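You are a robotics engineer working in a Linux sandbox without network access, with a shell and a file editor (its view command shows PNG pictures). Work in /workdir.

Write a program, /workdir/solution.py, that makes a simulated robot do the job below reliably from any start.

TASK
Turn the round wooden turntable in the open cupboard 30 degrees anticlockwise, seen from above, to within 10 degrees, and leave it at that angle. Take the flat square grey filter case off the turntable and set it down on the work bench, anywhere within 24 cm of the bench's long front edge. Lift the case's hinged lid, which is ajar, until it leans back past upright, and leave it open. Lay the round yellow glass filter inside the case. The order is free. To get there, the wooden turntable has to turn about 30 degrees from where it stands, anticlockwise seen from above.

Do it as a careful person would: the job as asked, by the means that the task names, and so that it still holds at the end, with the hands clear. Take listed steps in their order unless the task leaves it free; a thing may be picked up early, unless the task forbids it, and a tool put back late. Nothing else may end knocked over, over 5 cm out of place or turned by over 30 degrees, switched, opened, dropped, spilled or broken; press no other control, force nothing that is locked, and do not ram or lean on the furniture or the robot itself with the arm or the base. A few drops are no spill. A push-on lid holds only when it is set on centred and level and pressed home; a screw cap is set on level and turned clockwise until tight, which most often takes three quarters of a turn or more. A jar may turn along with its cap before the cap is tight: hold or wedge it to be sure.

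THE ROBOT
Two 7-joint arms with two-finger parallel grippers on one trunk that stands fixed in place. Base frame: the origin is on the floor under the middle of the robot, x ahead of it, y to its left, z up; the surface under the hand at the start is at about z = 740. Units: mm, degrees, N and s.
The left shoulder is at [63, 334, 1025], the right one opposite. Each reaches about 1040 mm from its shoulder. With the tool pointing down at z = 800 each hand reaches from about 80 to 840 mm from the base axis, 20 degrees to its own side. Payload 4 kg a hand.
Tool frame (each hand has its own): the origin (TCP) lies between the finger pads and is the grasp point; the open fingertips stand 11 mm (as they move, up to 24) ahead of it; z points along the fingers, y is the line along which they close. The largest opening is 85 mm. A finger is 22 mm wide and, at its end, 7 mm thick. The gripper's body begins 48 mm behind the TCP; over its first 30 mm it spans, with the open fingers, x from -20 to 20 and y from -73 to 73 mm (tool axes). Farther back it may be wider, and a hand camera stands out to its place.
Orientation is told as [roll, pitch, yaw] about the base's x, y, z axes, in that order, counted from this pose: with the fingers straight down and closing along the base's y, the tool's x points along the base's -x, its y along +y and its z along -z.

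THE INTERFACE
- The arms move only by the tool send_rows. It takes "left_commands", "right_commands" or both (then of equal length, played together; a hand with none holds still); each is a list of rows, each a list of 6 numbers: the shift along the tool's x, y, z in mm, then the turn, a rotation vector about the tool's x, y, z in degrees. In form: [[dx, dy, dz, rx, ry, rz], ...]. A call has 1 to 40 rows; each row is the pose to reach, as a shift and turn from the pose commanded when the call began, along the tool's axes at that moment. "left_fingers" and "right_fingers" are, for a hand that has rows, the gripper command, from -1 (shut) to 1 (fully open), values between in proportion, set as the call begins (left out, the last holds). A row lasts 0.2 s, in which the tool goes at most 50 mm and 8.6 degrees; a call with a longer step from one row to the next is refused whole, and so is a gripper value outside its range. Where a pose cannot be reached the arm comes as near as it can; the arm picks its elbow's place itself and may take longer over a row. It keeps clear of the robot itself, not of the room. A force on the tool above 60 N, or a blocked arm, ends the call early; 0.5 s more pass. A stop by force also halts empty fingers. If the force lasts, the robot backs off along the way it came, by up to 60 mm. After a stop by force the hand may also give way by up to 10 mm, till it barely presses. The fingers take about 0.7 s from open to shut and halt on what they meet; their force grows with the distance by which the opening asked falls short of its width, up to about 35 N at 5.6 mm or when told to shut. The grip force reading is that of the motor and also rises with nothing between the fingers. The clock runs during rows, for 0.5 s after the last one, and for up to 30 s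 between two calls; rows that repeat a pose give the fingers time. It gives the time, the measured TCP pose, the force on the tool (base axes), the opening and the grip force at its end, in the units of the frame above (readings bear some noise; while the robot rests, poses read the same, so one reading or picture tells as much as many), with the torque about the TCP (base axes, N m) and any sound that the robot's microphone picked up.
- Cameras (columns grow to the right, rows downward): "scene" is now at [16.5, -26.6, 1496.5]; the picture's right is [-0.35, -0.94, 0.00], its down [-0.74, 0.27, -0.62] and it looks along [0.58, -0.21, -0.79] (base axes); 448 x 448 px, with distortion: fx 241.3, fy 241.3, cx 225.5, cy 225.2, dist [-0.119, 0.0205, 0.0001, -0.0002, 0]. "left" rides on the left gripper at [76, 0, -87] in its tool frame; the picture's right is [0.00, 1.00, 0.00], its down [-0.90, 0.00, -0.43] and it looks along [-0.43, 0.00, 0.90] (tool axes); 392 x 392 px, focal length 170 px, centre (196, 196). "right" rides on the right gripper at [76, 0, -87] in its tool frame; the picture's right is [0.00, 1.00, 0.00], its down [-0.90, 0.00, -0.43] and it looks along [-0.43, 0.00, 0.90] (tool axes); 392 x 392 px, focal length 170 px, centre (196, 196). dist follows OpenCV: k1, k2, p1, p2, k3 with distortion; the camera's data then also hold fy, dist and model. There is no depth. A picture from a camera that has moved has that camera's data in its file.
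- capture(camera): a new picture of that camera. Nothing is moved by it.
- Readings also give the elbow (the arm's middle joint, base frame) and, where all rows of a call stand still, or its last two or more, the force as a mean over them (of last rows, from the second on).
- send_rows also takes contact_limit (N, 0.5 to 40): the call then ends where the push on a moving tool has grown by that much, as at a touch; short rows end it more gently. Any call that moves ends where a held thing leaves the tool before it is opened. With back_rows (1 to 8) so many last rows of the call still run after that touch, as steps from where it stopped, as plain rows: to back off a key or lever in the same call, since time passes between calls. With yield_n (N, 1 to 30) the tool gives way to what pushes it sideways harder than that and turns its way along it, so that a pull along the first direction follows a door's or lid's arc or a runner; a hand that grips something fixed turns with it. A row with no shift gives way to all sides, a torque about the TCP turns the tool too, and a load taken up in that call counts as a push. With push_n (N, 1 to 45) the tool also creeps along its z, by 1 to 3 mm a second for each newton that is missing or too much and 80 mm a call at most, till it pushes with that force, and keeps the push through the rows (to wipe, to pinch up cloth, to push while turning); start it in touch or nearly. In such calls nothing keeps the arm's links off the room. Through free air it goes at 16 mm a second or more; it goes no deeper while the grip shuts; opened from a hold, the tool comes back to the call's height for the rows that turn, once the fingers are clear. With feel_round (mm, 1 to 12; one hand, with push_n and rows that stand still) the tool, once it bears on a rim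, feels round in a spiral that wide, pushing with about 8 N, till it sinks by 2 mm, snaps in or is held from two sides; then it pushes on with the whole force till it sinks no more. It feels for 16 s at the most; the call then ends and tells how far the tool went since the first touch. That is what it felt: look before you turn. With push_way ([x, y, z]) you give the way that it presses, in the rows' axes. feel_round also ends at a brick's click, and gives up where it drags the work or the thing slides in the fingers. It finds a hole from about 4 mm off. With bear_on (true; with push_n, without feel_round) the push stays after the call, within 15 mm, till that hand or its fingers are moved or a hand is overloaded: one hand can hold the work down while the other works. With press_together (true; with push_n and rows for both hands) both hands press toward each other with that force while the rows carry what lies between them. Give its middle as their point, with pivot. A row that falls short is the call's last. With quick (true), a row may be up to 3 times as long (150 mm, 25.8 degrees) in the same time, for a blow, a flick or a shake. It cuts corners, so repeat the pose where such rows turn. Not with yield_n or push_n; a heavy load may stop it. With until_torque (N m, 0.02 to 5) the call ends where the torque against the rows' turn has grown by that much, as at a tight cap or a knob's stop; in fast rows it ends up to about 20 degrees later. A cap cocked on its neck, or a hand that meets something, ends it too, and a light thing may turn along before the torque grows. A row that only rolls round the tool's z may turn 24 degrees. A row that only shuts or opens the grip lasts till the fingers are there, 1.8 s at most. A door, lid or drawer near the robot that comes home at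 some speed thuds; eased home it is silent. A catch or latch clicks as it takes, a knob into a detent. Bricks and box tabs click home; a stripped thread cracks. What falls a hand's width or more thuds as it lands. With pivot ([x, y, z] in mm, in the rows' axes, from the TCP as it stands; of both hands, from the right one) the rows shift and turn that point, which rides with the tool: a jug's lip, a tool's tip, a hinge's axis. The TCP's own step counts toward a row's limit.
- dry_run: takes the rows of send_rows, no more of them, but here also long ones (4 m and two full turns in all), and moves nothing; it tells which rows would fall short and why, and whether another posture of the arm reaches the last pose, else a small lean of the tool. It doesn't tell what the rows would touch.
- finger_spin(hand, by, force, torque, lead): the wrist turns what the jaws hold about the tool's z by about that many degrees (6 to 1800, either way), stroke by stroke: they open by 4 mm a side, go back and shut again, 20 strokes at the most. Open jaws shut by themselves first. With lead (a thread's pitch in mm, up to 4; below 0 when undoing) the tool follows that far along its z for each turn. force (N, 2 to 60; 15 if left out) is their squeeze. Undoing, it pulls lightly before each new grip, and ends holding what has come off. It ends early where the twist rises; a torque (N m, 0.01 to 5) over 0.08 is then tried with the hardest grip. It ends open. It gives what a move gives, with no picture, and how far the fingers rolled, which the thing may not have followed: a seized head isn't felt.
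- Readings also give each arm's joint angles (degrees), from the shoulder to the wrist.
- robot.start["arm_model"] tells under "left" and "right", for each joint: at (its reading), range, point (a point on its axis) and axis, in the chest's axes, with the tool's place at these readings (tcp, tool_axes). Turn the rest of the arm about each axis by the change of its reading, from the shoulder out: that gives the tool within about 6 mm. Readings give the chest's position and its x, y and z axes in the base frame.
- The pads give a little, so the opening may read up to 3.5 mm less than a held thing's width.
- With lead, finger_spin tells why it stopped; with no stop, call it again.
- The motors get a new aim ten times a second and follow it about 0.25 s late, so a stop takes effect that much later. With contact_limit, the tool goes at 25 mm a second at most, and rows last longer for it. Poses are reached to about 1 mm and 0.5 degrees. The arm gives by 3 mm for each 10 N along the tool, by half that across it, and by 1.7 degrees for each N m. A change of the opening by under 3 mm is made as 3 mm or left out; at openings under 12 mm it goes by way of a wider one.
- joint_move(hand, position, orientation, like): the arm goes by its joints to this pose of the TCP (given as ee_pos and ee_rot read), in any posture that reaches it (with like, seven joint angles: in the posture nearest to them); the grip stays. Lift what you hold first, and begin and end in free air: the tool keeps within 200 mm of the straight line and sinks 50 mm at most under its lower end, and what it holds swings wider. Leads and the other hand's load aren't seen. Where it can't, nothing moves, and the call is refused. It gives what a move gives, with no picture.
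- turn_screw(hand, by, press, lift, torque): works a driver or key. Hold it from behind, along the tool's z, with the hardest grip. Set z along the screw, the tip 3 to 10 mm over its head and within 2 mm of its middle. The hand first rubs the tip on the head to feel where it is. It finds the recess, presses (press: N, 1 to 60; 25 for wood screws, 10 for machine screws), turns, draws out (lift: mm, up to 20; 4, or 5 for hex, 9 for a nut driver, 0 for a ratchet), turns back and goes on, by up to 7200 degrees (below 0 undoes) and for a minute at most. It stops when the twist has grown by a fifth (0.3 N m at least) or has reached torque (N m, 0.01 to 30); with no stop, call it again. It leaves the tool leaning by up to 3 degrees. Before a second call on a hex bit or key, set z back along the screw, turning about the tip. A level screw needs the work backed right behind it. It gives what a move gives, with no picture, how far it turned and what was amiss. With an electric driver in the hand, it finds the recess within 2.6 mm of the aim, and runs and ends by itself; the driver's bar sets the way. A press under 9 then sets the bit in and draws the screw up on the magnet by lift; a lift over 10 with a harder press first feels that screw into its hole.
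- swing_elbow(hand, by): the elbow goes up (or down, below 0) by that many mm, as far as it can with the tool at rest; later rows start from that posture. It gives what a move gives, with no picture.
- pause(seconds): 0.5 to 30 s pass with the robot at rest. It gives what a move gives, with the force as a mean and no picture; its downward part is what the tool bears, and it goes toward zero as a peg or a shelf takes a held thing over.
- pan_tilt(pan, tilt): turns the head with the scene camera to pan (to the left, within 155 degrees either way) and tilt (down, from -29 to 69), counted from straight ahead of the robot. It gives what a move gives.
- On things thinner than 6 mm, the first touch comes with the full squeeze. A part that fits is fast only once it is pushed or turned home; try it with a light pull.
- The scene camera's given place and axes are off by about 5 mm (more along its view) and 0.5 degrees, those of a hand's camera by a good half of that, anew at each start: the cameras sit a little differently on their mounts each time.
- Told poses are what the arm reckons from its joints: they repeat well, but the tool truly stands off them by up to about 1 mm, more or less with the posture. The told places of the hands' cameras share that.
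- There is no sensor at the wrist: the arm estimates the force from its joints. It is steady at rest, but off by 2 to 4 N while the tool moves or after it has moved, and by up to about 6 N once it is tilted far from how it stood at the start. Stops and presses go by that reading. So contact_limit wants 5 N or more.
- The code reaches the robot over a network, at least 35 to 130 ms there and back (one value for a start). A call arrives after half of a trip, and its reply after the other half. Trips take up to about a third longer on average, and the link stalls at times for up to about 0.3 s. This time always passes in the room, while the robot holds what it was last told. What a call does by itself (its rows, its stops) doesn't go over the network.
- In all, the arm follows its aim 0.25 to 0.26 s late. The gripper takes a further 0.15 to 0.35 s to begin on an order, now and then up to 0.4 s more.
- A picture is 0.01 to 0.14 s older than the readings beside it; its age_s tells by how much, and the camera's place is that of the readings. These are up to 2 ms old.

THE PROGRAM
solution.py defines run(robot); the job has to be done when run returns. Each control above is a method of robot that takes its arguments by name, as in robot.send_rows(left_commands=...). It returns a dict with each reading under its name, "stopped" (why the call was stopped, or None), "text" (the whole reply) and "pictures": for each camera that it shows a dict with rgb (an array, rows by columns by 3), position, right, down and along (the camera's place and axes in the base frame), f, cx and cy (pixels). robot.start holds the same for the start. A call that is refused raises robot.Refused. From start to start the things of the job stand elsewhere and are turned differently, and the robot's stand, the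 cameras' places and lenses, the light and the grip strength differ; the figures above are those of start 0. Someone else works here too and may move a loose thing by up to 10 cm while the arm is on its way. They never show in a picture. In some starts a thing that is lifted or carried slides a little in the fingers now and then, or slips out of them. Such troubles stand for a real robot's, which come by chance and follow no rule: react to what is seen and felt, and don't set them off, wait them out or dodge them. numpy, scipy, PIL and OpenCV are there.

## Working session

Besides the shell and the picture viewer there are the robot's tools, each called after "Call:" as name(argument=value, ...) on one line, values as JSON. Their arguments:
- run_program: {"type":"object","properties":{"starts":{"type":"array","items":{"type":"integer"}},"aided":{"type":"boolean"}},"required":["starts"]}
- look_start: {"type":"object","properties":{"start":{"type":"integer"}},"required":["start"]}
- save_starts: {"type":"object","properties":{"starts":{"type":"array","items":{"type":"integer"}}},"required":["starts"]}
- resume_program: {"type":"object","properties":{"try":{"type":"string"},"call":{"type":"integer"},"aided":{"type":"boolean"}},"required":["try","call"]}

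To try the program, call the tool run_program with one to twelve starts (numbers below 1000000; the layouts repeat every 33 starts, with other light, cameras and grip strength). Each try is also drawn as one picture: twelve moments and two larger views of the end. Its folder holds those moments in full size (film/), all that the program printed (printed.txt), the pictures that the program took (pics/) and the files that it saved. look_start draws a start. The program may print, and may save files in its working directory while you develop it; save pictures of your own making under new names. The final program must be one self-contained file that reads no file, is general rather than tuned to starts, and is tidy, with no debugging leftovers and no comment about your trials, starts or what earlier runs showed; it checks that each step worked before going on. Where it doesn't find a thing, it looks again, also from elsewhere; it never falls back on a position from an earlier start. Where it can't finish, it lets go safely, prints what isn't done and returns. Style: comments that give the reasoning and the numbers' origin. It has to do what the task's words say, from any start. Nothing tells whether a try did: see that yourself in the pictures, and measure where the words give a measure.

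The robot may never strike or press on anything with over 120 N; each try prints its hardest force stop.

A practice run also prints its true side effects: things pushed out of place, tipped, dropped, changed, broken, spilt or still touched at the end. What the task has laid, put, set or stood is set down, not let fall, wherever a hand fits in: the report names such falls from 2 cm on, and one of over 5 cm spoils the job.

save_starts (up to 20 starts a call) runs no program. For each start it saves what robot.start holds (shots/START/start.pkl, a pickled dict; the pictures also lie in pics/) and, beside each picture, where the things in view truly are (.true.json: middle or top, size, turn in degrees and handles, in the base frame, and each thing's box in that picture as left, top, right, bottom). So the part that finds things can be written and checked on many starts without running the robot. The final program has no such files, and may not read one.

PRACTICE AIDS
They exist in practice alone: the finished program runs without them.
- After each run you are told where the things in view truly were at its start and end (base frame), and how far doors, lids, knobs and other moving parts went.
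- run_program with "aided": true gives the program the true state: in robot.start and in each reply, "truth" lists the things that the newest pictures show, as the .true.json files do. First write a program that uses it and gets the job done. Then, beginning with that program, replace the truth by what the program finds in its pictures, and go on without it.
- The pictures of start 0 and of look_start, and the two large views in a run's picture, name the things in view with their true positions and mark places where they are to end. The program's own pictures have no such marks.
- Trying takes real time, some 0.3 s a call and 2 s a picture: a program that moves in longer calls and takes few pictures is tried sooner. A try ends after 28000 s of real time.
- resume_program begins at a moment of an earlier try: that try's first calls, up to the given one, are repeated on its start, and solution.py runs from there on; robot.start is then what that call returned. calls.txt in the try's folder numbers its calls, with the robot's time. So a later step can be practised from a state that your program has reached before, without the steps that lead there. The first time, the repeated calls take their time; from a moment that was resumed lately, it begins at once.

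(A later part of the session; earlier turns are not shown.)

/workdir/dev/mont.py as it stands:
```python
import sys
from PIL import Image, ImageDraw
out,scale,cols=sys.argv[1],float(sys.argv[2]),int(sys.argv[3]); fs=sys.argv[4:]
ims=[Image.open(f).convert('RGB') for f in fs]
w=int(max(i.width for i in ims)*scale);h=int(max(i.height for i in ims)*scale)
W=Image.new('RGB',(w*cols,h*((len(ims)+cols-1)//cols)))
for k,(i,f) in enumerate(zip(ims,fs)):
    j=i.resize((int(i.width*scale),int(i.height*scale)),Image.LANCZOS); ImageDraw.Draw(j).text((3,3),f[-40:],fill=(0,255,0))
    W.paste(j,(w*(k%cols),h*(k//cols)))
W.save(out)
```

View /workdir/runs/100_start382/film.png

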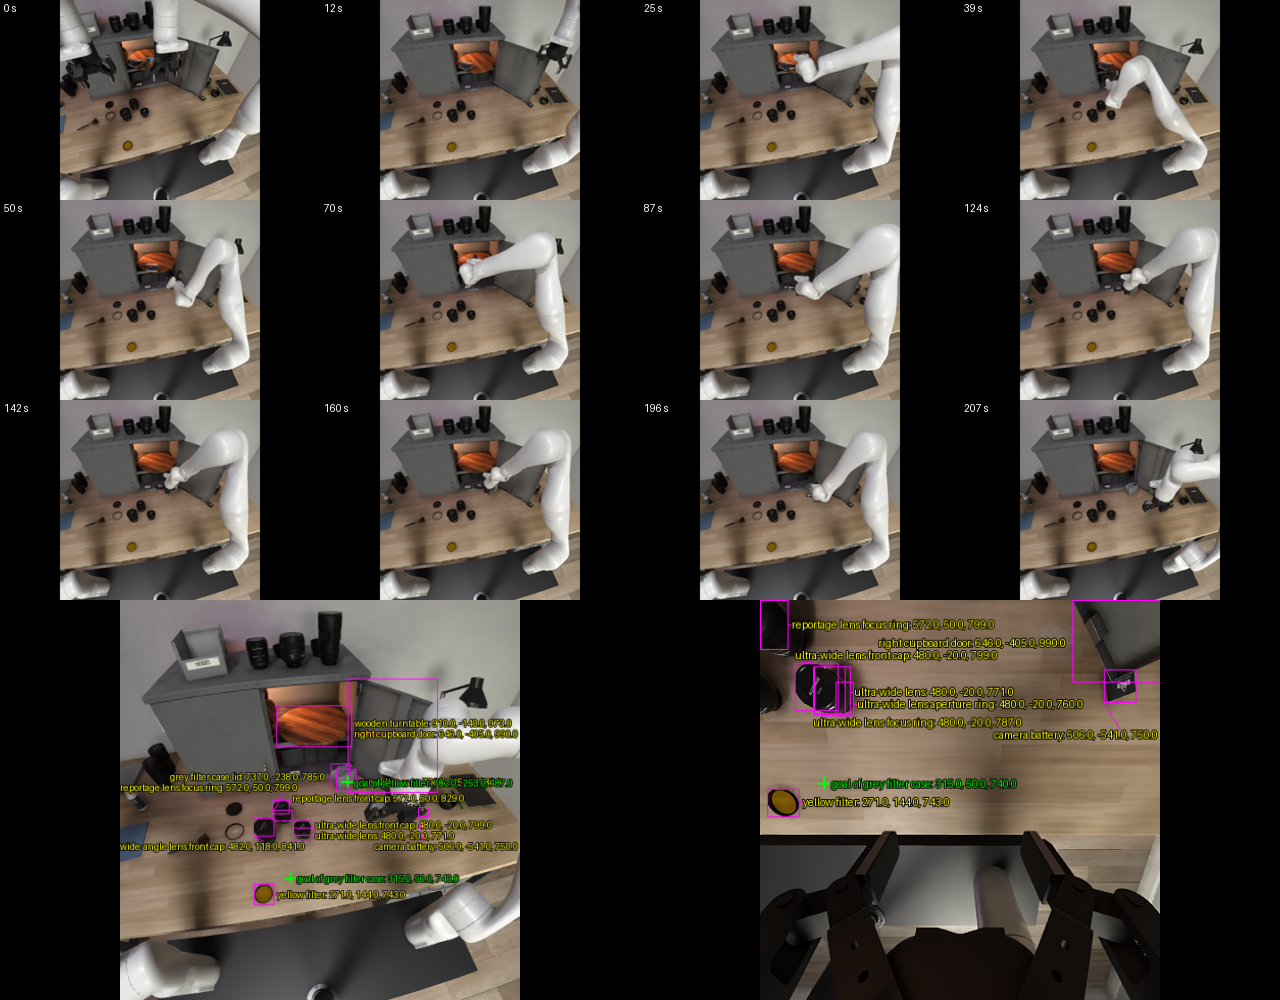

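```bash
cd /workdir && cp solution.py dev/final_candidate_8.py && cp -r dev/src dev/src_100 && cat runs/100_start382/printed.txt && tail -45 runs/100_start382/calls.txt | cut -c1-200 && ls runs/100_start382/pics | tail -50
```

```text
setting the case on the bench: stopped in row 18 (right hand): the held thing left the tool; the commanded pose is now the measured one
setting the case on the bench: the case stands on edge
setting the case on the bench: the case stands on edge
setting the case on the bench: the case stands on edge
setting the case on the bench: the case stands on edge
setting the case on the bench: the case stands on edge
Not done: setting the case on the bench, opening the lid, laying the filter in the case
28 70.0 s send_rows
29 70.0 s capture
30 72.9 s send_rows
31 73.0 s capture
32 74.5 s send_rows
33 75.6 s send_rows
34 79.5 s send_rows
35 80.7 s send_rows
36 82.2 s send_rows
37 84.0 s send_rows
38 86.6 s joint_move
39 89.1 s joint_move
40 91.6 s joint_move
41 91.6 s capture
42 124.3 s joint_move
43 127.0 s joint_move
44 127.0 s capture
45 133.5 s joint_move
46 136.3 s joint_move
47 136.3 s capture
48 142.3 s joint_move
49 145.0 s joint_move
50 145.1 s capture
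51 151.1 s joint_move
52 153.8 s joint_move
53 153.8 s capture
54 159.8 s joint_move
55 162.5 s joint_move
56 162.6 s capture
57 168.2 s joint_move
58 170.9 s joint_move
59 171.0 s capture
60 176.5 s joint_move
61 179.2 s joint_move
62 179.3 s capture
63 184.8 s joint_move
64 187.6 s joint_move
65 187.7 s capture
66 193.0 s joint_move
67 195.8 s joint_move
68 195.8 s capture
69 201.3 s joint_move
70 201.3 s capture
71 204.2 s joint_move
72 206.7 s joint_move
000_left.json
000_left.png
000_right.json
000_right.png
000_scene.json
000_scene.png
004_right.json
004_right.png
007_scene.json
007_scene.png
015_right.json
015_right.png
031_right.json
031_right.png
036_right.json
036_right.png
039_right.json
039_right.png
041_right.json
041_right.png
055_right.json
055_right.png
059_right.json
059_right.png
063_right.json
063_right.png
067_right.json
067_right.png
071_right.json
071_right.png
075_right.json
075_right.png
079_right.json
079_right.png
082_right.json
082_right.png
086_right.json
086_right.png
090_right.json
090_right.png
092_right.json
092_right.png
```

```bash
cd /workdir && cat dev/src/70_job.py
```

```text
# ---------------------------------------------------------------------------------------
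# The job
# ---------------------------------------------------------------------------------------

# Least scores that count as "found", each about midway between true and false fits.
PADS_FIT, TABLE_FIT, GRAIN_FIT, FILTER_FIT = 1.0, 0.7, 8.0, 0.5
CASE_FIT, CASE_SEARCH_FIT = 0.52, 0.62      # a wide search turns up better false fits
EDGE_ON_FIT = 0.4                           # seen along its lid, the case is half behind the fingers
ATTEMPTS = 10                               # one slip can cost three: the slip, a push, a new grip
OBSTACLES = ["clutter", "filter", "cupboard"]       # for the case on the bench


class Job:
    """The steps of the task, and what has been seen so far.

    Each step begins and ends with a look, so that it can simply be run again after Trouble.
    """

    def __init__(self, robot):
        self.robot = robot
        self.room = Room(bench=[lambda points: points[..., 2] - BENCH_Z],
                         robot=[drum(np.array([0, 0, 1600]), 70, 900),          # the head's post
                                drum(np.array([60, -330, 1080]), 70, 400)])     # the right shoulder
        self.arm, self.idle_arm = Arm(robot, "right", self.room), Arm(robot, "left", self.room)
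        self.mount = self.edge = self.top = self.case = self.filter = None
        self.first_grain, self.turned = None, 0.0
        self.fallen = False     # the case slipped, and has not been set down since

    # ----- looking

    def note_table(self, top):
        self.top = top
        self.room.update(turntable=[drum(top, TABLE_RADIUS, 33)], cupboard=cupboard_solids(upright(top, 0)))

    def note_case(self, case):
        # A lid that is down may seem lower still, which would send the fingers into the bench.
        self.case = replace(case, lid=max(case.lid, LID_DOWN))
        self.room["case"] = case_solids(self.case)

    def note_filter(self, place):
        self.filter = place
        self.room["filter"] = [drum(place + FILTER_THICK * UP, FILTER_RADIUS, FILTER_THICK)]

    @property
    def case_in_cupboard(self):
        return self.case is None or self.case.pose.p[2] > BENCH_Z + TABLE_OVER_BENCH / 2

    def hand_view(self):
        return View(self.robot.capture(camera="right")["pictures"]["right"], self.arm.pose @ self.mount)

    def head_views(self):
        for pan, tilt in ((-10, 50), (-35, 45), (20, 55)):      # bench and cupboard; then right and left
            self.robot.pan_tilt(pan=pan, tilt=tilt)
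            yield View(self.robot.capture(camera="scene")["pictures"]["scene"])

    def view_from(self, ways):
        """Go to the first of some viewpoints that the arm can take, and look."""
        plan = self.arm.plan(ways, FULL_GAP, enough=25)
        if not (plan and norm(plan.way[0].p - self.arm.pose.p) < 8):
            self.arm.travel(plan)
        return self.hand_view()

    def bench_places(self):
        """Places that, with 180 mm round each, cover the bench in the right arm's reach."""
        return list(grid(self.edge + np.array([130, 380]), [-300, -50, 200], BENCH_Z).reshape(-1, 3))

    def survey(self):
        """Swing both arms out of the head's view and take stock of the room."""
        start = self.robot.start
        views = [View(start["pictures"][side]) for side in ("left", "right")]
        mounts = [camera_mount(views[1], Arm(self.robot, "right", self.room).pose)]
        for arm, azimuth in ((self.idle_arm, 50), (self.arm, -15)):
            shoulder = arm.kinematics.points[0]
            arm.follow(arc(arm.pose, UP, shoulder, azimuth - azimuth_of(arm.pose.p - shoulder)))
        self.room["idle arm"] = self.idle_arm.solids()
        views.append(View(self.robot.capture(camera="right")["pictures"]["right"]))
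        self.mount, fit = max(mounts + [camera_mount(views[2], self.arm.pose)], key=itemgetter(1))
        if fit < PADS_FIT:
            raise Trouble("the hand's camera does not show the finger pads")
        edges = [edge for edge in map(find_bench_edge, views) if edge]
        if not edges:
            raise Trouble("the bench's edge is not to be seen")
        self.edge = np.median(edges)
        for view in self.head_views():
            top, fit = find_turntable(view)
            if fit > TABLE_FIT:
                break
        else:
            raise Trouble("the turntable is not to be seen")
        self.note_table(top)
        middle = np.array([self.edge + 200, 0, BENCH_Z])
        place, fit = max((find_filter(view, middle, 350) for view in views), key=itemgetter(1))
        if fit > FILTER_FIT:
            self.note_filter(place)
        # From the edge to the cupboard, and half again as high as the tallest lens.
        self.room["clutter"] = [clutter_solid(views, np.array([self.edge + 15, -650, BENCH_Z + 4]),
                                              np.array([top[0] - 160, 450, BENCH_Z + 150]), place)]

    def look_at_table(self, for_case):
        """See where the turntable stands and how far it has turned; True if the case is on it."""
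        measured = False
        # From just outside the cupboard, with all of the turntable in the picture above the fingers.
        for offset, azimuth, dip in (([-250, 20, 90], 0, 30), ([-240, -40, 130], 15, 42)):
            view = self.view_from([[pointing(self.top + offset, azimuth, dip)]])
            top, fit = fit_turntable(view, self.top, 20)
            if fit < TABLE_FIT:
                continue
            self.note_table(top)
            found = for_case and self.spot_case(view, top, TABLE_RADIUS - 10)
            grain, fit = grain_direction(view, top, self.case if found else None)
            if fit < GRAIN_FIT:
                continue
            if self.first_grain is None:
                self.first_grain = grain
            # The grain repeats every half turn; the hand's own strokes tell which half it is.
            self.turned += wrap(grain - self.first_grain - self.turned, 180)
            measured = True
            if found or not for_case:
                return found
        if not measured:
            raise Trouble("the turntable's rim and grain cannot be made out")
        return False

    def spot_case(self, view, middle, radius, may_stand=False):
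        """Search a view for the case, lying round about a place; True if it is there."""
        steps = np.arange(-radius, radius, 6.0)
        places = (middle + grid(steps, steps, 0)).reshape(-1, 3)
        sight = self.room.distance(np.linspace(places, view.pose.p, 12), ["cupboard"])
        # Its middle cannot lie at the very edge of the bench or in a wall, nor show through one.
        places = places[(norm(places - middle) < radius) & (sight.min(axis=0) > 0)
                        & (np.minimum(places[:, 0] - self.edge, sight[0]) > TRAY_HALF / 2)]
        if not len(places):
            return False
        expected = self.case if self.case and norm(self.case.pose.p - middle) < radius else None
        lid = self.case.lid if self.case else LID_AJAR
        case, fit = search_case(view, places, [level_case(lid)], expected)
        unmoved = expected and norm(case.pose.p - expected.pose.p) < 10
        if fit < (CASE_FIT if unmoved else CASE_SEARCH_FIT) or abs(case.lid - lid) > 15:
            case, fit = search_case(view, places, LYING, case)
            # The bench's edge looks much like a standing case, which there could not be laid flat anyway.
            inland = places[places[:, 0] > self.edge + 2 * TRAY_HALF]
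            if fit < CASE_SEARCH_FIT and may_stand and len(inland):
                case, fit = search_case(view, inland, STANDING)
            if fit < CASE_SEARCH_FIT:
                return False
        self.note_case(case)
        return True

    def look_for_case(self, place, azimuth, close=True):
        place = np.r_[place[:2], BENCH_Z]
        with suppress(NoRoom):
            return self.spot_case(self.view_from(look_ways(place, azimuth, close)), place, 180, self.fallen)
        return False

    def find_case(self):
        """Look for the case where it should be, then where it would have fallen, then all over."""
        if self.case_in_cupboard and self.look_at_table(for_case=True):
            return
        looks = [(place, 0, False) for place in self.bench_places()]
        if self.case:
            ground = np.minimum(self.case.pose.p, [self.top[0] - TABLE_RADIUS - TRAY_HALF, np.inf, np.inf])
            looks.sort(key=lambda look: norm(look[0] - ground))
            looks[:0] = [(ground, self.case.facing + 180, not self.fallen),
                         (ground, self.case.facing + 90, self.fallen)]
        for place, azimuth, close in looks:
            if self.look_for_case(place, azimuth, close):
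                # From afar it shows small, and far out only in part. On edge it has to be seen twice.
                sure = close and norm(self.case.pose.p[:2] - place[:2]) < 70 and not self.case.on_edge
                if sure or self.look_for_case(self.case.pose.p, self.case.facing + 180) or not self.case.on_edge:
                    return
        if self.case_in_cupboard or not self.look_at_table(for_case=True):
            raise Trouble("the case is nowhere to be seen")

    def confirm_case(self, within, least_fit=CASE_FIT):
        """A closer look on the way in; gives the case if it still is where it was."""
        case, fit = fit_case(self.hand_view(), self.case)
        if fit < least_fit or norm(case.pose.p - self.case.pose.p) > within:
            raise Trouble("the case is no longer where it was")
        return case

    def find_filter(self):
        """Look for the filter from the head, and failing that with the hand, place by place."""
        def views():
            yield from self.head_views()
            for place in ([] if self.filter is None else [self.filter]) + self.bench_places():
                with suppress(NoRoom):
                    yield self.view_from(look_ways(place, 0))

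        if not any(self.spot_filter(view, np.array([self.edge + 150, -50, BENCH_Z]), 400) for view in views()):
            raise Trouble("the yellow filter is nowhere to be seen")

    def spot_filter(self, view, near, reach):
        """Search a view for the filter round about a place; True if it is there."""
        place, _ = find_filter(view, np.r_[near[:2], BENCH_Z + ON_FLOOR], reach)
        # Where it shows tells how high it lies, and with that height its place comes out exactly.
        place, fit = find_filter(view, np.r_[place[:2], BENCH_Z + self.case.seat(place)], 20)
        if fit > FILTER_FIT:
            self.note_filter(place)
        return fit > FILTER_FIT

    # ----- the turntable

    def turn_table(self, goal):
        """Turn the turntable stroke by stroke until it stands `goal` degrees from where it began."""
        arm = self.arm
        for _ in range(8):
            rest = goal - self.turned
            if abs(rest) < TURN_SLACK:
                return
            angle = rest / np.ceil(abs(rest) / 36)      # more would bring the wrist to the doors
            ways = (way for way in rim_ways(self.top, angle)
                    if self.room.distance(way[1].backed(-12).p, ["case"]) > PAD_HALF + 18)
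            plan = arm.plan(ways, RIM_GAP, ["turntable", "case"])
            arm.travel(plan)
            try:
                arm.follow([plan.way[1]], step=5, contact_limit=10)
                arm.grip(0)
                arm.expect_grip(TABLE_THICK, "the turntable's rim")
                arm.follow(arc(arm.pose, UP, self.top, angle))
                self.turned += angle
            finally:
                arm.withdraw(RIM_GAP, APPROACH)
            self.look_at_table(for_case=self.case_in_cupboard)
        raise Trouble(f"the turntable stands at {self.turned:.0f} degrees")

    def set_table(self):
        self.look_at_table(for_case=self.case_in_cupboard)
        self.turn_table(TURN_GOAL)

    # ----- the case

    def case_in_strip(self):
        depth = self.case.pose.p[0] - self.edge
        reach = self.case.half_depth + 8        # the edge is known to 8 mm
        astray = self.case_in_cupboard or self.case.upturned or self.case.on_edge
        return not astray and reach < depth < STRIP_DEPTH - reach

    def handy_angle(self):
        """The turntable's angle at which the case is best fetched: if it can be, the final one."""
        offset, options = self.case.pose.p - self.top, []
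        angles = dict.fromkeys([TURN_GOAL, self.turned, *sorted(range(-150, 180, 15), key=abs)])
        for low, angle in itertools.product((True, False), angles):
            pose = self.case.pose.turned((angle - self.turned) * UP, self.top)
            # A case that overhangs the rim stays at the open front, away from the cupboard's walls.
            if norm(offset) > TABLE_RADIUS - 50 and pose.p[0] > self.case.pose.p[0] + 10:
                continue
            _, plan = self.plan_fetching(replace(self.case, pose=pose), [low])
            options.append((plan.spare if plan else 0, angle))
            if plan and plan.spare >= 12:
                break
        return max(options, key=itemgetter(0))[1]

    def can_reach_into(self, case, spare):
        plan = self.arm.plan(tray_ways(case), TRAY_GAP, ["bench", "filter"], enough=spare)
        return plan is not None and plan.spare >= spare

    def workable(self, case, spare):
        """Whether the arm can reach into a case that stands so, and open it, with room to spare."""
        if case.lid < LID_ENOUGH:
            plan = self.plan_opening(case)
            if plan is None or plan.spare < spare:
                return False
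        return self.can_reach_into(case, spare)

    def case_stands_well(self):
        with self.room.without("case"):
            return self.case_in_strip() and self.case.lid > LID_LEAST and self.workable(self.case, 0)

    def goals(self, can_bring=lambda goal: True):
        """Free places in the front strip, with facings, at which the rest of the job can be done."""
        case = replace(self.case, lid=max(self.case.lid, LID_AJAR))
        if self.case_in_strip() and self.workable(case, 0):
            yield case
        # Sideways on, the lid is opened most easily; facing left, it is also out of the filter's way.
        facings = sorted(range(-180, 180, 15), key=lambda facing: abs(abs(facing) - 90) + 20 * (facing < 0))
        stands = [replace(case, pose=upright([self.edge, 0, BENCH_Z], facing)) for facing in facings]
        # The arm is most nimble a little inside its shoulder. Deep in the strip the elbow stays
        # off its stop, so the case's far corner comes 26 mm short of the strip's far side.
        for y in sorted(range(-560, 200, 30), key=lambda y: abs(y + 260)):
            row = [replace(stand, pose=stand.pose.shifted([STRIP_DEPTH - 26 - stand.half_depth, y, 0]))
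                   for stand in stands]
            # The open lid reaches 96 mm out from the case's middle.
            if self.room.distance(row[0].pose.p[None], OBSTACLES) > 105 and self.can_reach_into(row[0], 8):
< truncated lines 284-372 >
...case.lid_pose @ case.lid_pose.inverse() @ pose for pose in plan.way[1:4]]
                if self.lead_by_tab(approach + plan.way[4:]):
                    break
        else:
            self.note_case(seen)
            return False
        if case.upturned:       # the wrist can only turn it half way over in one grip
            self.note_case(Case(rolled(goal.pose, goal, -90)[-1], LID_DOWN))
            with self.room.without("case"):
                plan = self.plan_rolling(goal)
            self.arm.travel(plan)
            if not self.lead_by_tab(plan.way):
                raise Trouble("the fingers do not find the tab of the case that they stood up")
        self.note_case(goal)
        return True

    def lead_by_tab(self, way):
        """Pinch the tab and follow the rest of a way with it; False if the fingers find no tab."""
        arm = self.arm
        above, front, pinch, *track, _ = way
        try:
            arm.follow([above])
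            arm.follow([front], step=5, contact_limit=10)
            # A lying case gives way, so 4 mm too far make sure that the pads are at the lid's edge.
            extra = 0 if self.case.on_edge else 4
            arm.feel([pinch.shifted(extra * unit(pinch.p - front.p))], step=3, contact_limit=6)
            if self.case.upturned:
                arm.lower(pinch)
            arm.grip(0)
            if not arm.holds(TAB_WIDE):
                return False
            arm.follow(track, step=15)
            return True
        finally:
            arm.withdraw(TAB_GAP, APPROACH)

    def push(self, ways, gap=0):
        """Push the case or the filter without gripping it; False if there is no way to."""
        if not gap:     # shut fingers have to come down clear of both
            ways = (way for way in ways if self.arm.plan([way[:2]], 0, ["bench"]))
        plan = self.arm.plan(ways, gap, ["bench", "case", "filter"], enough=3)
        if plan:
            self.arm.travel(plan)
            self.arm.feel(plan.way[1:-1], step=5, contact_limit=8)
            self.arm.withdraw(gap, APPROACH)
        return plan is not None

    def lay_case_flat(self):
        """Lean a case that stands on edge over, and see how it lies then."""
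        pose, gap = self.case.pose, fork_gap(self.case)
        if self.push(leaning_ways(self.case, gap), gap):
            facing = azimuth_of(spin(90 * np.cross(pose.R[:, 2], UP)) @ pose.R[:, 0])
            self.note_case(level_case(self.case.lid).put([*pose.backed(TRAY_HALF).p[:2], BENCH_Z], facing))
            self.find_case()
        if self.case.on_edge:
            raise Trouble("the case stands on edge")

    def sweep_case(self):
        """Push a case that the hand cannot get hold of out into the open; False if that cannot be had."""
        def room(places):
            return np.minimum(self.room.distance(places, OBSTACLES), places[:, 0] - self.edge)

        pose = self.case.pose
        gain = room(pose.p + SLIDES) - room(pose.p[None])
        for _, end in self.free_tracks([pose, pose.shifted(SLIDES[k])] for k in np.argsort(-gain) if gain[k] > 15):
            if self.push(push_ways(pose.p, end.p, TRAY_HALF, TRAY_HIGH / 2)):
                self.note_case(replace(self.case, pose=end))
                return True
        return False

    def fetch_case(self):
        arm = self.arm
        self.find_case()
        if self.case.on_edge:
            self.lay_case_flat()
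        for remedy in (self.straighten_case, self.sweep_case, self.straighten_case):
            if self.case_in_cupboard or self.case_stands_well():
                break
            if remedy():
                self.find_case()
        if self.case.lid < LID_LEAST:
            raise Trouble("the case lies upside down" if self.case.upturned else "the case's lid is down")
        stands_well = self.case_stands_well()
        if stands_well and not self.fallen:
            return
        with self.room.without("case"):
            angle = self.handy_angle() if self.case_in_cupboard else self.turned
        self.turn_table(angle)
        with self.room.without("case"):
            goal, plan = self.plan_fetching(self.case)
        if plan is None:
            if stands_well:
                return
            raise Trouble("there is no way to take the case and bring it to a free place")
        _, before, _, pinch, lifted, *carry, down, _ = plan.way
        grasp, load = self.case.pose.inverse() @ pinch, case_load(self.case, pinch)
        arm.travel(plan)
        try:
            arm.follow([before], step=15)
            self.take_case(grasp)
            self.room.pop("case")
            arm.follow([arm.pose.shifted(lifted.p - pinch.p)], step=5)
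            arm.follow(carry, step=20)
            arm.lower(down)
            arm.expect_grip(WALL, "the tray's wall")
            self.fallen = False
            self.note_case(goal)
        finally:
            if "case" not in self.room:
                self.break_off_carry(grasp, load)
            arm.withdraw(WALL_GAP, APPROACH, ceiling=before.p[2])
        self.find_case()
        if not self.case_in_strip():
            raise Trouble("the case does not stand in the bench's front strip")

    def take_case(self, grasp):
        """Close in with a look before each stretch, and pinch the wall.

        Small shifts are the looks' own error and are followed; after a larger one the way is planned anew.
        """
        arm = self.arm
        for within, back in ((10, CASE_NEAR), (4, 0)):
            self.note_case(self.confirm_case(within))
            arm.follow([(self.case.pose @ grasp).backed(back)], step=5, contact_limit=10)
        self.confirm_case(4)
        arm.grip(0)
        arm.expect_grip(WALL, "the tray's wall")

    def break_off_carry(self, grasp, load):
        """Set the case down if it is still held; either way it is to be looked for under the hand."""
        self.fallen = not self.arm.holds(WALL)
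        if not self.fallen:
            self.put_down((self.arm.pose @ grasp.inverse()).p, load)
        held = self.arm.pose @ grasp.inverse()
        height = self.top[2] if norm((held.p - self.top)[:2]) < TABLE_RADIUS else BENCH_Z
        self.note_case(replace(self.case, pose=upright([*held.p[:2], height], azimuth_of(held.R[:, 0]))))

    def put_down(self, underside, load):
        """Let a load that cannot go where it should down on the nearest free spot of the bench."""
        arm = self.arm
        spots = grid(self.edge + np.arange(80, 500, 40), np.arange(-560, 300, 40), BENCH_Z).reshape(-1, 3)
        spots = spots[self.room.distance(spots, set(self.room) - {"bench"}) > 90]    # the case's corners: 66 mm
        for shift in sorted(spots - underside, key=norm):
            above = arm.pose.shifted(shift * [1, 1, 0])
            if arm.can_follow([above, arm.pose.shifted(shift)], ["bench", "turntable"], load):
                arm.feel([above])
                break
        arm.lower(arm.pose.shifted((BENCH_Z - underside[2]) * UP))

    # ----- the lid

    def plan_opening(self, case):
        # Under an ajar lid the lower knuckle is 5 to 15 mm off the bench, by the hand's skew.
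        return self.arm.plan(lid_ways(case), LID_GAP, ["case"], enough=8)

    def open_lid(self):
        arm = self.arm
        self.fetch_case()
        if self.case.lid > LID_ENOUGH:
            return
        plan, hinge = self.plan_opening(self.case), self.case.lid_pose
        arm.travel(plan)
        self.confirm_case(10, EDGE_ON_FIT)
        try:
            arm.follow([plan.way[1]], step=5, contact_limit=10)
            self.confirm_case(10, EDGE_ON_FIT)
            arm.grip(0)
            arm.expect_grip(WALL, "the lid")
            arm.follow(arc(arm.pose, -hinge.R[:, 1], hinge.p, LID_GOAL - self.case.lid))
            self.note_case(replace(self.case, lid=LID_GOAL))
        finally:
            arm.withdraw(LID_GAP, APPROACH)
        self.find_case()
        if self.case.lid < LID_ENOUGH:
            raise Trouble(f"the lid stands at {self.case.lid:.0f} degrees")

    # ----- the filter

    def spot_filter_at_case(self):
        """With the case in view: whether the filter shows in it, on it or beside it."""
        return self.spot_filter(self.hand_view(), self.case.pose.p, 2 * TRAY_HALF)

    def filter_inside(self):
        return self.filter[2] == BENCH_Z + ON_FLOOR

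    def plan_filter(self, place):
        if self.case.seat(place):
            return None
        return self.arm.plan(filter_ways(place, self.case), FULL_GAP, ["bench", "case", "filter"], FILTER_LOAD, 5)

    def free_filter(self):
        """Push a filter that hangs into the tray in, and any other to where it can be gripped."""
        start = np.r_[self.filter[:2], BENCH_Z]
        high = 4 + (TRAY_HIGH if self.case.seat(start) else 0)      # for the fingertips: half way up its rim
        if np.abs(self.case.pose.local(start)[:2]).max() < TRAY_HALF - WALL:
            return self.push(push_ways(start, self.case.pose.p, FILTER_RADIUS, high))
        slides = sorted(SLIDES, key=lambda slide: -self.room.distance(start + 60 * unit(slide), ["case"]))
        # Slanting fingers may leave it half its radius short, so a push that allows for that goes first.
        for short, slide in itertools.product((FILTER_RADIUS / 2, 0), slides):
            end = start + slide
            room = self.room.distance(np.linspace(start, end, 12), ["case", "clutter"])
            if (room.min() >= min(room[0], FILTER_RADIUS + 5) and end[0] > self.edge + 50
                    and self.plan_filter(end) and self.plan_filter(end - short * unit(slide))
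                    and self.push(push_ways(start, end, FILTER_RADIUS, high))):
                return True
        return False

    def lay_filter(self):
        arm = self.arm
        self.open_lid()
        if not self.spot_filter_at_case():
            self.find_filter()
        if self.filter_inside():
            return
        take = self.reach_filter()
        try:
            self.take_filter(take)
            self.place_filter()
        except Trouble:
            if arm.holds(2 * FILTER_RADIUS):
                self.put_down(arm.pose.p - FILTER_GRIP * UP, FILTER_LOAD)
            raise
        finally:
            arm.withdraw(max(arm.gap, TRAY_GAP), 100)
        self.find_case()
        if not (self.case_in_strip() and self.case.lid > LID_ENOUGH):
            raise Trouble("the case no longer stands open in its place")
        if not (self.spot_filter_at_case() and self.filter_inside()):
            raise Trouble("the filter does not lie on the tray's floor")

    def reach_filter(self):
        """Go over the filter, planning anew until a look from there bears the plan out; gives the grip."""
        for _ in range(4):
            expected, plan = self.filter, self.plan_filter(self.filter)
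            if plan is None and self.free_filter():
                raise Trouble("the filter lay where it could not be gripped, and was pushed")
            self.arm.travel(plan)
            if not self.spot_filter(self.hand_view(), expected, 130):
                raise Trouble("the filter is not under the hand")
            if norm(self.filter - expected) < 5:
                return plan.way[1]
        raise Trouble("the looks do not agree on where the filter lies")

    def take_filter(self, take):
        """Come down with a look after each stretch, and grip the rim."""
        arm = self.arm
        for back in (30, 0):
            arm.follow([take.backed(back)], step=5, contact_limit=10)
            # The open fingers have 11 mm to spare on either side.
            if not self.spot_filter(self.hand_view(), self.filter, 40) or norm((self.filter - take.p)[:2]) > 5:
                raise Trouble("the filter is no longer where it was")
            take = Pose(self.filter + FILTER_GRIP * UP, take.R)
        arm.grip(0)
        arm.expect_grip(2 * FILTER_RADIUS, "the filter")

    def carry_filter(self, heights):
        """Lift the filter and bring it in front of the tray; gives the way on from there."""
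        arm = self.arm
        for track, way in filter_carries(arm.pose, self.case, heights):
            if arm.can_follow(track + way, ["bench", "case", "filter"], FILTER_LOAD):
                arm.follow(track[:1], step=8)
                arm.follow(track[1:], step=20)
                arm.expect_grip(2 * FILTER_RADIUS, "the filter")
                return way
        raise NoRoom

    def place_filter(self):
        """Carry the filter to the case, see where that stands now, and let the filter down into it."""
        arm, heights = self.arm, list(CARRY_HEIGHTS)
        for _ in range(4):
            way, expected = self.carry_filter(heights), self.case.pose.p
            seen = self.spot_case(self.hand_view(), expected, 120)
            if seen and norm(self.case.pose.p - expected) < 10:
                break
            heights.sort(reverse=not seen)      # from higher up more is in view
        else:
            raise Trouble("the case is no longer where it was")
        front, over, down, _ = (pose.shifted(self.case.pose.p - expected) for pose in way)
        arm.follow([front, over], step=20)
        if arm.lower(down) > (TRAY_HIGH - WALL) / 2:
            arm.follow([over])
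            raise Trouble("the filter does not go down to the tray's floor")

    def stand_clear(self):
        above = np.array([self.edge + 130, -250, BENCH_Z + 280])
        turns = sorted(range(-180, 180, 45), key=lambda turn: -heading(turn) @ self.arm.pose.R[:, 0])
        self.arm.travel(self.arm.plan([[pointing(above, turn, 80)] for turn in turns], FULL_GAP, enough=25))


def attempt(robot, name, step):
    troubles = []
    while len(troubles) < ATTEMPTS:
        try:
            step()
            return True
        except (Trouble, robot.Refused) as trouble:
            print(f"{name}: {trouble}")
            troubles.append(str(trouble))
        if troubles[-5:] == 5 * troubles[-1:]:      # the same trouble five times running is not going to pass
            break
    return False


def run(robot):
    job = Job(robot)
    # Each step with the one that has to be done before it.
    steps = [("looking round", job.survey, None),
             ("setting the case on the bench", job.fetch_case, job.survey),
             ("turning the turntable", job.set_table, job.survey),
             ("opening the lid", job.open_lid, job.fetch_case),
             ("laying the filter in the case", job.lay_filter, job.open_lid),
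             ("standing clear", job.stand_clear, job.survey)]
    done = [None]
    for name, step, before in steps:
        if before in done and attempt(robot, name, step):
            done.append(step)
    undone = [name for name, step, _ in steps if step not in done]
    print("Not done: " + ", ".join(undone) if undone else
          f"Done: turntable at {job.turned:.0f} degrees, lid at {job.case.lid:.0f} degrees.")
```

```bash
cd /workdir && python dev/mont.py v/m382.png 1 4 runs/100_start382/pics/{039,041,055,059,063,067,071,075}_right.png && sed -n 280,375p dev/src/70_job.py
```

```text
            row = [replace(stand, pose=stand.pose.shifted([STRIP_DEPTH - 26 - stand.half_depth, y, 0]))
                   for stand in stands]
            # The open lid reaches 96 mm out from the case's middle.
            if self.room.distance(row[0].pose.p[None], OBSTACLES) > 105 and self.can_reach_into(row[0], 8):
                yield from (goal for goal in row if can_bring(goal) and self.workable(goal, 4))

    def plan_carrying(self, case, taking, low):
        """A goal for the case, and a plan that goes on from its taking to there in rows alone; or no plan."""
        grasp, load = case.pose.inverse() @ taking[3], case_load(case, taking[3])
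        # From over the lenses a slipping case may tumble off the bench, but a low way has to be roomy.
        heights, least = (CARRY_HEIGHTS[:-1], 8) if low else (CARRY_HEIGHTS, 0)

        def can_set_down(goal):
            if low and abs(goal.facing + 90) < 50:      # the filter would have to go high instead, over the lid
                return False
            down = goal.pose @ grasp
            plan = self.arm.plan([[down, down.backed(APPROACH)]], WALL_GAP, ["bench"], load)
            return plan and plan.spare > 10

        for goal in itertools.islice(self.goals(can_set_down), 8 if low else 20):
            carries = carry_ways(taking[-1] @ grasp.inverse(), goal.pose, grasp, heights)
            plan = self.arm.plan((taking + carry for carry in carries), WALL_GAP, ["turntable", "bench"], load,
                                 enough=10, taken_at=3)
            if plan and plan.spare >= least:
                return goal, plan
        return None, None

    def exits(self, case):
        """Pairs of shifts that take a lifted case into free air, the safest first.

        Should it slip off the turntable's rim, no hand gets at it behind the lenses. So it leaves
        midway between them and the door, if the arm has room, and goes on till well clear of the rim.
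        """
        if not self.case_in_cupboard:
            return [(0 * Y, 15 * UP)]
        to_mouth = self.top + [-250, -35, 0] - case.pose.p
        return [(to_mouth * Y, to_mouth * X), (0 * Y, to_mouth * X)]

    def plan_fetching(self, case, lows=(True, False)):
        """A goal and a plan for the roomiest grip that leads anywhere; the plan tells the room at the taking."""
        takings = (self.arm.plan([way], WALL_GAP, ["turntable", "bench"])
                   for across, way_out in self.exits(case) for way in case_ways(case, across, way_out))
        # From 15 mm on, more room does not count, and the more natural grip goes first.
        takings = sorted(filter(None, takings), key=lambda taking: -min(taking.spare, 15))
        for low, taking in itertools.product(lows, takings):
            goal, plan = self.plan_carrying(case, taking.way, low)
            if plan:
                return goal, replace(plan, spare=taking.spare)
        return None, None

    def free_tracks(self, tracks):
        """Those tracks of the case over the bench on which it keeps clear, or gets clear soonest."""
        rim, found = oblong(-TRAY_HALF, TRAY_HALF, TRAY_HALF, TRAY_HIGH / 2, 10)[:, 0], []
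        for track in tracks:
            points = np.array([pose.place(rim) for pose in [track[0], *subdivided(track, 12, 10)]])
            # How far its outline reaches into a margin of 10 mm round other things, pose by pose.
            crowding = np.maximum(10 - self.room.distance(points, OBSTACLES), 0).sum(axis=1)
            if np.diff(crowding).max() < 1 and crowding[-1] == 0:
                found.append((track, crowding.sum()))
        least = min((crowding for _, crowding in found), default=0)
        return [track for track, crowding in found if crowding <= 1.25 * least + 1]

    def plan_dragging(self, case):
        """A goal for a case on the bench, and a plan that brings it there by its tab; or no plan."""
        approaches = [way for way in tab_ways(case) if self.arm.plan([way], TAB_GAP, ["bench"])]

        def can_end_there(goal):
            return abs(round(goal.facing)) == 90 and (not case.upturned or self.plan_rolling(goal))

        for goal in itertools.islice(self.goals(can_end_there), 8 if approaches else 0):
            pairs = itertools.product(self.free_tracks(drag_tracks(case, goal))[:24], approaches)
            plan = self.arm.plan((drag_way(case, *pair) for pair in pairs), TAB_GAP, ["bench"], enough=5)
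            if plan:
                return goal, plan
        return None, None

    def plan_rolling(self, goal):
        return self.arm.plan(rolling_ways(replace(goal, lid=LID_DOWN)), TAB_GAP, ["bench"])

    def straighten_case(self):
        """Put a case that has fallen or been moved to rights by its tab; False if that cannot be had."""
        seen = self.case
        # A shut case looks much the same from behind, and an upturned one from all four sides,
        # so the fingers feel where the tab is.
        for turn in (0, 180, 90, -90)[:4 if seen.upturned else 2 if seen.lid < 2 * LID_DOWN else 1]:
            case = replace(seen, pose=seen.pose.turned(turn * UP, seen.pose.p))
            with self.room.without("case"):
                goal, plan = self.plan_dragging(case)
            if plan:
                self.arm.travel(plan)
                self.note_case(case)
                self.note_case(self.confirm_case(12))
                approach = [self.case.lid_pose @ case.lid_pose.inverse() @ pose for pose in plan.way[1:4]]
                if self.lead_by_tab(approach + plan.way[4:]):
                    break
        else:
```

```bash
cd /workdir && cat dev/src/60_ways.py
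```

```text
# ---------------------------------------------------------------------------------------
# Ways for the tool, the most natural first
# ---------------------------------------------------------------------------------------

APPROACH = 75.0         # fingers come in and go out along their length from this far back
CASE_NEAR = 45.0        # from here the fingertips have 15 mm to go to the tray
RIM_GAP = 45.0          # 12 mm of play above and below the turntable
WALL_GAP = 14.0         # the inner finger has to pass between the tray's wall and the lid's tab
LID_GAP = 24.0          # the lower finger has to pass between the lid and the tray
TAB_GAP = 38.0          # 7 mm of play on either side of the tab
FORK_PLAY = 15.0        # on either side of a standing case, whose place is seen to about 8 mm
ROLL_OVER = TRAY_HALF + HINGE[2] - HINGE[0]     # how far the case gets in rolling over its hinge side
TRAY_GAP = 70.0         # frees the filter and, set corner to corner, stays off the tray's walls
FILTER_GRIP = tip_lead(2 * FILTER_RADIUS) + 2   # TCP height for fingertips 2 mm over the bench
FILTER_LOAD = np.array([[x, 0, FILTER_GRIP - 16, 20] for x in (-20, 20)])   # as in finger_balls
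CARRY_HEIGHTS = (30.0, 70.0, 170.0)     # just over the tray's wall, over low things, over everything
# Shifts over the bench, by about one and two filter widths, that may bring a thing out of a corner.
SLIDES = np.concatenate([length * heading(np.arange(0, 360, 15)) for length in (60, 120)])


def rim_ways(top, angle):
    """Pinch the rim where it overhangs the shelf, with a level hand, and go round with it.

    The stroke is centred near azimuth 180, the rim's frontmost point, and the hand points
    about straight into the cupboard half way through it.
    """
    for middle, skew, roll in itertools.product((190, 200, 180, 210, 170, 220, 160), (0, 15), (-90, 90)):
        rim = top + (TABLE_RADIUS - 2) * heading(middle - angle / 2) - TABLE_THICK / 2 * UP
        pinch = pointing(rim, skew - angle / 2, 0, roll)
        swing = arc(pinch, UP, top, angle)
        yield [pinch.backed(APPROACH), pinch, *swing, swing[-1].backed(APPROACH)]


def case_ways(case, across, way_out):
    """Pinch a wall of the tray under the ajar lid, since the case is wider than the hand opens.

    The fingers slope in over a corner: just steeply enough for the wrist to stay off the
    bench, 4 mm clear of the crossing wall, until their tips are 1.5 mm over the tray's floor.
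    """
    dip, over = 29.0, 4.0
    depth = (TRAY_HIGH + over * np.cos(np.radians(dip)) - WALL - 1.5) / np.sin(np.radians(dip))
    for azimuth, wall in ((180, Y), (180, -Y), (90, X), (-90, X)):
        corner = wall * (TRAY_HALF - WALL / 2) - heading(azimuth) * (TRAY_HALF - WALL) + TRAY_HIGH * UP
        pinch = case.pose @ pointing(corner, azimuth, dip)
        pinch = pinch.shifted(pinch.R @ [PAD_HALF + over, 0, depth - tip_lead(0)])
        near, lifted = pinch.backed(CASE_NEAR), pinch.shifted(15 * UP)
        before = near.backed(45, ceiling=near.p[2])     # level, or the camera meets the cupboard's top
        yield [before.shifted(way_out / 2), before, near, pinch,
               lifted, lifted.shifted(across), lifted.shifted(across + way_out)]


def case_load(case, tool):
    """Balls, as in finger_balls, over the corners of the held tray and of its lid."""
    corners = [frame.place([x, y, z]) for y in (-30, 30)
               for frame, x, z in ((case.pose, -30, 7), (case.pose, 30, 7), (case.lid_pose, 80, 0))]
    return np.c_[tool.local(np.array(corners)), np.full(len(corners), 25)]


def carry_ways(start, goal, grasp, heights):
    """Carry the case level, and low as early as there is room: a slip is then a short fall.

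    Where the hand has to swing past straight ahead, it does so early, before the elbow folds up.
    """
    turn, down = spin_vector(goal.R @ start.R.T), goal @ grasp
    slopes = [(high, end) for high in heights for end in heights if end <= high]
    for (high, end), share, aside, early in itertools.product(slopes, (0.05, 0.35), (0, -90), (0, 0.5)):
        place = np.r_[(start.p + share * (goal.p - start.p) + aside * Y)[:2], BENCH_Z + high]
        vias = [Pose(place, spin(part * turn) @ start.R) for part in (share, share + early)]
        track = subdivided([start, *vias, goal.shifted(end * UP), goal.shifted(25 * UP)], 75, 24)
        yield [*(pose @ grasp for pose in track), down, down.backed(APPROACH)]


def tab_ways(case, dips=(90, 65)):
    """Pinch the lid's tab by its sides from above, which can be done whichever way the case faces.

    Each way leads from a look at the whole case, with the fingers higher than a lens is tall,
    down in front of the tab and to the pinch.
    """
    lid = case.lid_pose
    # An upturned case has its tab flat on the bench, where only upright fingers get at it.
    for dip, turn in [(90, 0)] if case.upturned else itertools.product(dips, (180, 0)):
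        hand = pointing(lid.place(LID_LONG * X), case.facing + turn, dip)
        # The square at the pads' end lies over the tab and just reaches the lid's edge.
        out = lid.R[:, 0] * (PAD_HALF * np.abs(lid.R[:, 0] @ hand.R).sum() - 1)
        pinch = hand.shifted(out).backed(tip_lead(TAB_WIDE) - (WALL - 1 if case.upturned else PAD_HALF))
        front = pinch.shifted(10 * lid.R[:, 0])
        lookout = Pose(np.r_[case.pose.p[:2], pinch.p[2]], pinch.R).backed(115).shifted(-40 * pinch.R[:, 0])
        yield [lookout, front.backed(45), front, pinch]


def drag_tracks(case, goal):
    """Tracks on which the case is dragged to a goal, or to where it rolls over onto it."""
    start, end = case.pose, goal.pose
    if case.upturned:
        end = UPTURNED.put(goal.pose.place(-ROLL_OVER * X), goal.facing + 180).pose
    turn = spin_vector(end.R @ start.R.T)
    slides = sorted(SLIDES, key=lambda slide: norm(slide) + norm(start.p + slide - end.p))
    return [[start, start.turned(share * turn, start.p).shifted(slide), end]
            for slide, share in itertools.product(slides, (0.5, 0, 1))]


def drag_way(case, track, approach):
    """Drag the case by its tab, with the lid eased off its catch: pressed down by 3 mm it would latch."""
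    angle = 0 if case.upturned else max(LID_EASED - case.lid, 0)
    easing = arc(approach[-1], -case.lid_pose.R[:, 1], case.lid_pose.p, angle)
    grasp = case.pose.inverse() @ easing[-1]
    drag = [pose @ grasp for pose in subdivided(track, 30, 12)]
    return approach + easing + drag + righting_way(Case(track[-1], case.lid + angle), drag[-1])


def righting_way(case, pinch):
    """With the tab held, raise a lid that is down, or stand an upturned case on its hinge side."""
    angle = case.lid - 90 if case.upturned else max(LID_AJAR + 5 - case.lid, 0)
    swing = arc(pinch, -case.lid_pose.R[:, 1], case.lid_pose.p, angle)
    return [*swing, swing[-1].backed(APPROACH)]


def rolled(pose, case, angle):
    """Poses on the way as the case rolls about its lower back edge, forward if the angle is above 0."""
    return arc(pose, case.pose.R[:, 1], case.pose.place(-TRAY_HALF * X), angle)


def rolling_ways(case):
    """Take the case by its tab while it stands on its hinge side, and let it down to lie as given.

    Rolled quite flat, the lid could be pressed into its catch. So the roll ends with the lid
    ajar, and the tray sinks the rest of the way by its own weight.
    """
    for _, *way in tab_ways(case, (45, 65)):
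        standing = [rolled(pose, case, -90)[-1] for pose in way]
        yield [*standing, *rolled(standing[-1], case, 90 - LID_AJAR), *righting_way(case, way[-1])[-2:]]


def fork_gap(case):
    """The opening that straddles a standing case: 35 mm from its hinge, or at its tab if that is on top."""
    from_hinge = LID_LONG if case.pose.R[2, 0] > 0.5 else 35
    return min(HINGE[2] + from_hinge * np.sin(np.radians(case.lid)) + 2 * FORK_PLAY, FULL_GAP)


def leaning_ways(case, gap):
    """Straddle the top of a case that stands on edge, and lean it over onto its underside.

    A squeeze would shut the lid, so the fingers stay open: one tips the case and the other lets
    it down, to 7 mm over the bench in a swing of 70 degrees. Where the hand cannot lean so far,
    it goes the rest of the way level, which at this radius is about 1 mm for each degree.
    """
    out, foot = unit(case.pose.R[:, 2] * [1, 1, 0]), np.r_[case.pose.place(-25 * X)[:2], BENCH_Z]
    between_tips = foot + (gap / 2 - FORK_PLAY) * out + (2 * TRAY_HALF - 25) * UP
    swings = [(100, 70), (90, 45), (90, 20), *((dip, 0) for dip in (90, 100, 70, 120))]
    for (dip, angle), roll in itertools.product(swings, (90, -90)):
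        fork = pointing(between_tips, azimuth_of(out), dip, roll).backed(tip_lead(gap))
        swing = arc(fork, np.cross(out, UP), foot, angle)
        end = swing[-1].shifted((angle - 70) * out)
        yield [fork.shifted(APPROACH * UP), fork, *swing, end, end.backed(APPROACH)]


def push_ways(start, end, radius, high):
    """Push a thing by its middle, with the fingertips at a height and the hand leaning where there is room.

    The fingers come down well behind it if they can; the shortest run-up leaves them 10 mm.
    """
    along = unit((end - start) * [1, 1, 0])
    azimuths = sorted(range(-180, 180, 45), key=abs)
    for run_up, dip, azimuth, roll in itertools.product((45, 33, 21), (75, 62, 48), azimuths, (180, 0)):
        first, last = (pointing([x, y, BENCH_Z + high], azimuth, dip, roll).backed(tip_lead(0))
                       for x, y, _ in (start - (radius + run_up) * along, end - (radius + PAD_HALF) * along))
        yield [first.backed(APPROACH), first, last, last.backed(APPROACH)]


def lid_ways(case):
    """Pinch the lid's free edge beside the tab and swing it about the hinge."""
    lid = case.lid_pose
    for skew, side, roll in itertools.product((0, 25, 45), (1, -1), (-90, 90)):
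        pinch = lid @ pointing([LID_LONG - 12, 31 * side, 0], 180 + skew * side, 0, roll * side).backed(12)
        swing = arc(pinch, -lid.R[:, 1], lid.p, LID_GOAL - case.lid)
        yield [pinch.backed(APPROACH), pinch, *swing[::2], swing[-1].backed(APPROACH)]


def tray_ways(case):
    """Bring the filter in low over a front corner of the tray.

    The fingers stand toward the tray's corners, where there is room to open them, and the
    camera leads, so that it sees the whole tray past the filter before the last stretch.
    """
    for azimuth in (case.facing + 135, case.facing - 135):
        down = pointing(case.pose.p + (WALL + FILTER_GRIP) * UP, azimuth, 90)
        over = down.backed(CARRY_HEIGHTS[0] - WALL)
        yield [over.shifted(-85 * heading(azimuth)), over, down, down.backed(100)]


def filter_carries(start, case, heights):
    """Tracks that lead past the lid to the front of the tray, each with its way on from there.

    A low track may have to bow out where it passes the shoulder, or the elbow folds to its stop.
    """
    _, lid = case_solids(case)
    for high, bow, way in itertools.product(heights, (0, 70), tray_ways(case)):
        front = way[0].backed(high - CARRY_HEIGHTS[0])
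        lifted = start.backed(front.p[2] - start.p[2])
        line = subdivided([lifted, front], 10, 90)
        track = [lifted, line[2 * len(line) // 3].shifted(bow * X), front]
        room = lid(np.array([pose.p for pose in subdivided(track, 10, 90)]))
        if room.min() >= min(room[0], 48):      # the fingers' backs are 39 mm from the TCP
            yield track, way


def filter_ways(place, case):
    """Take the filter from above by its rim, in a posture that also leads into the tray."""
    fingers = finger_balls(FULL_GAP)
    for high, turn in itertools.product(CARRY_HEIGHTS, (135, -135, 180, 90, -90, 45, -45)):
        take = pointing(place + FILTER_GRIP * UP, case.facing + turn, 90)
        # A finger that came down on the tray's wall would drag it; 4 mm cover the error of two looks.
        if all((part(take.place(fingers[:, :3])) - fingers[:, 3]).min() > 4 for part in case_solids(case)):
            for track, way in filter_carries(take, case, [high]):
                yield [take.backed(100), take, *track, *way]


def look_ways(place, azimuth, close=False):
    """Look down on a place on the bench, past the fingers.

    A close look slants enough to show a lid's angle. From high up more is in view, and the hand
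    stays above whatever has not been seen yet.
    """
    slants = sorted([(50, 120), (75, 200)], reverse=not close)
    for (dip, back), turn in itertools.product(slants, (35, -35, 70, -70, 0, 125, -125, 180)):
        aim = pointing(place + 20 * UP, azimuth + turn, dip)
        yield [aim.shifted(aim.R @ [-35, 0, -back])]
```

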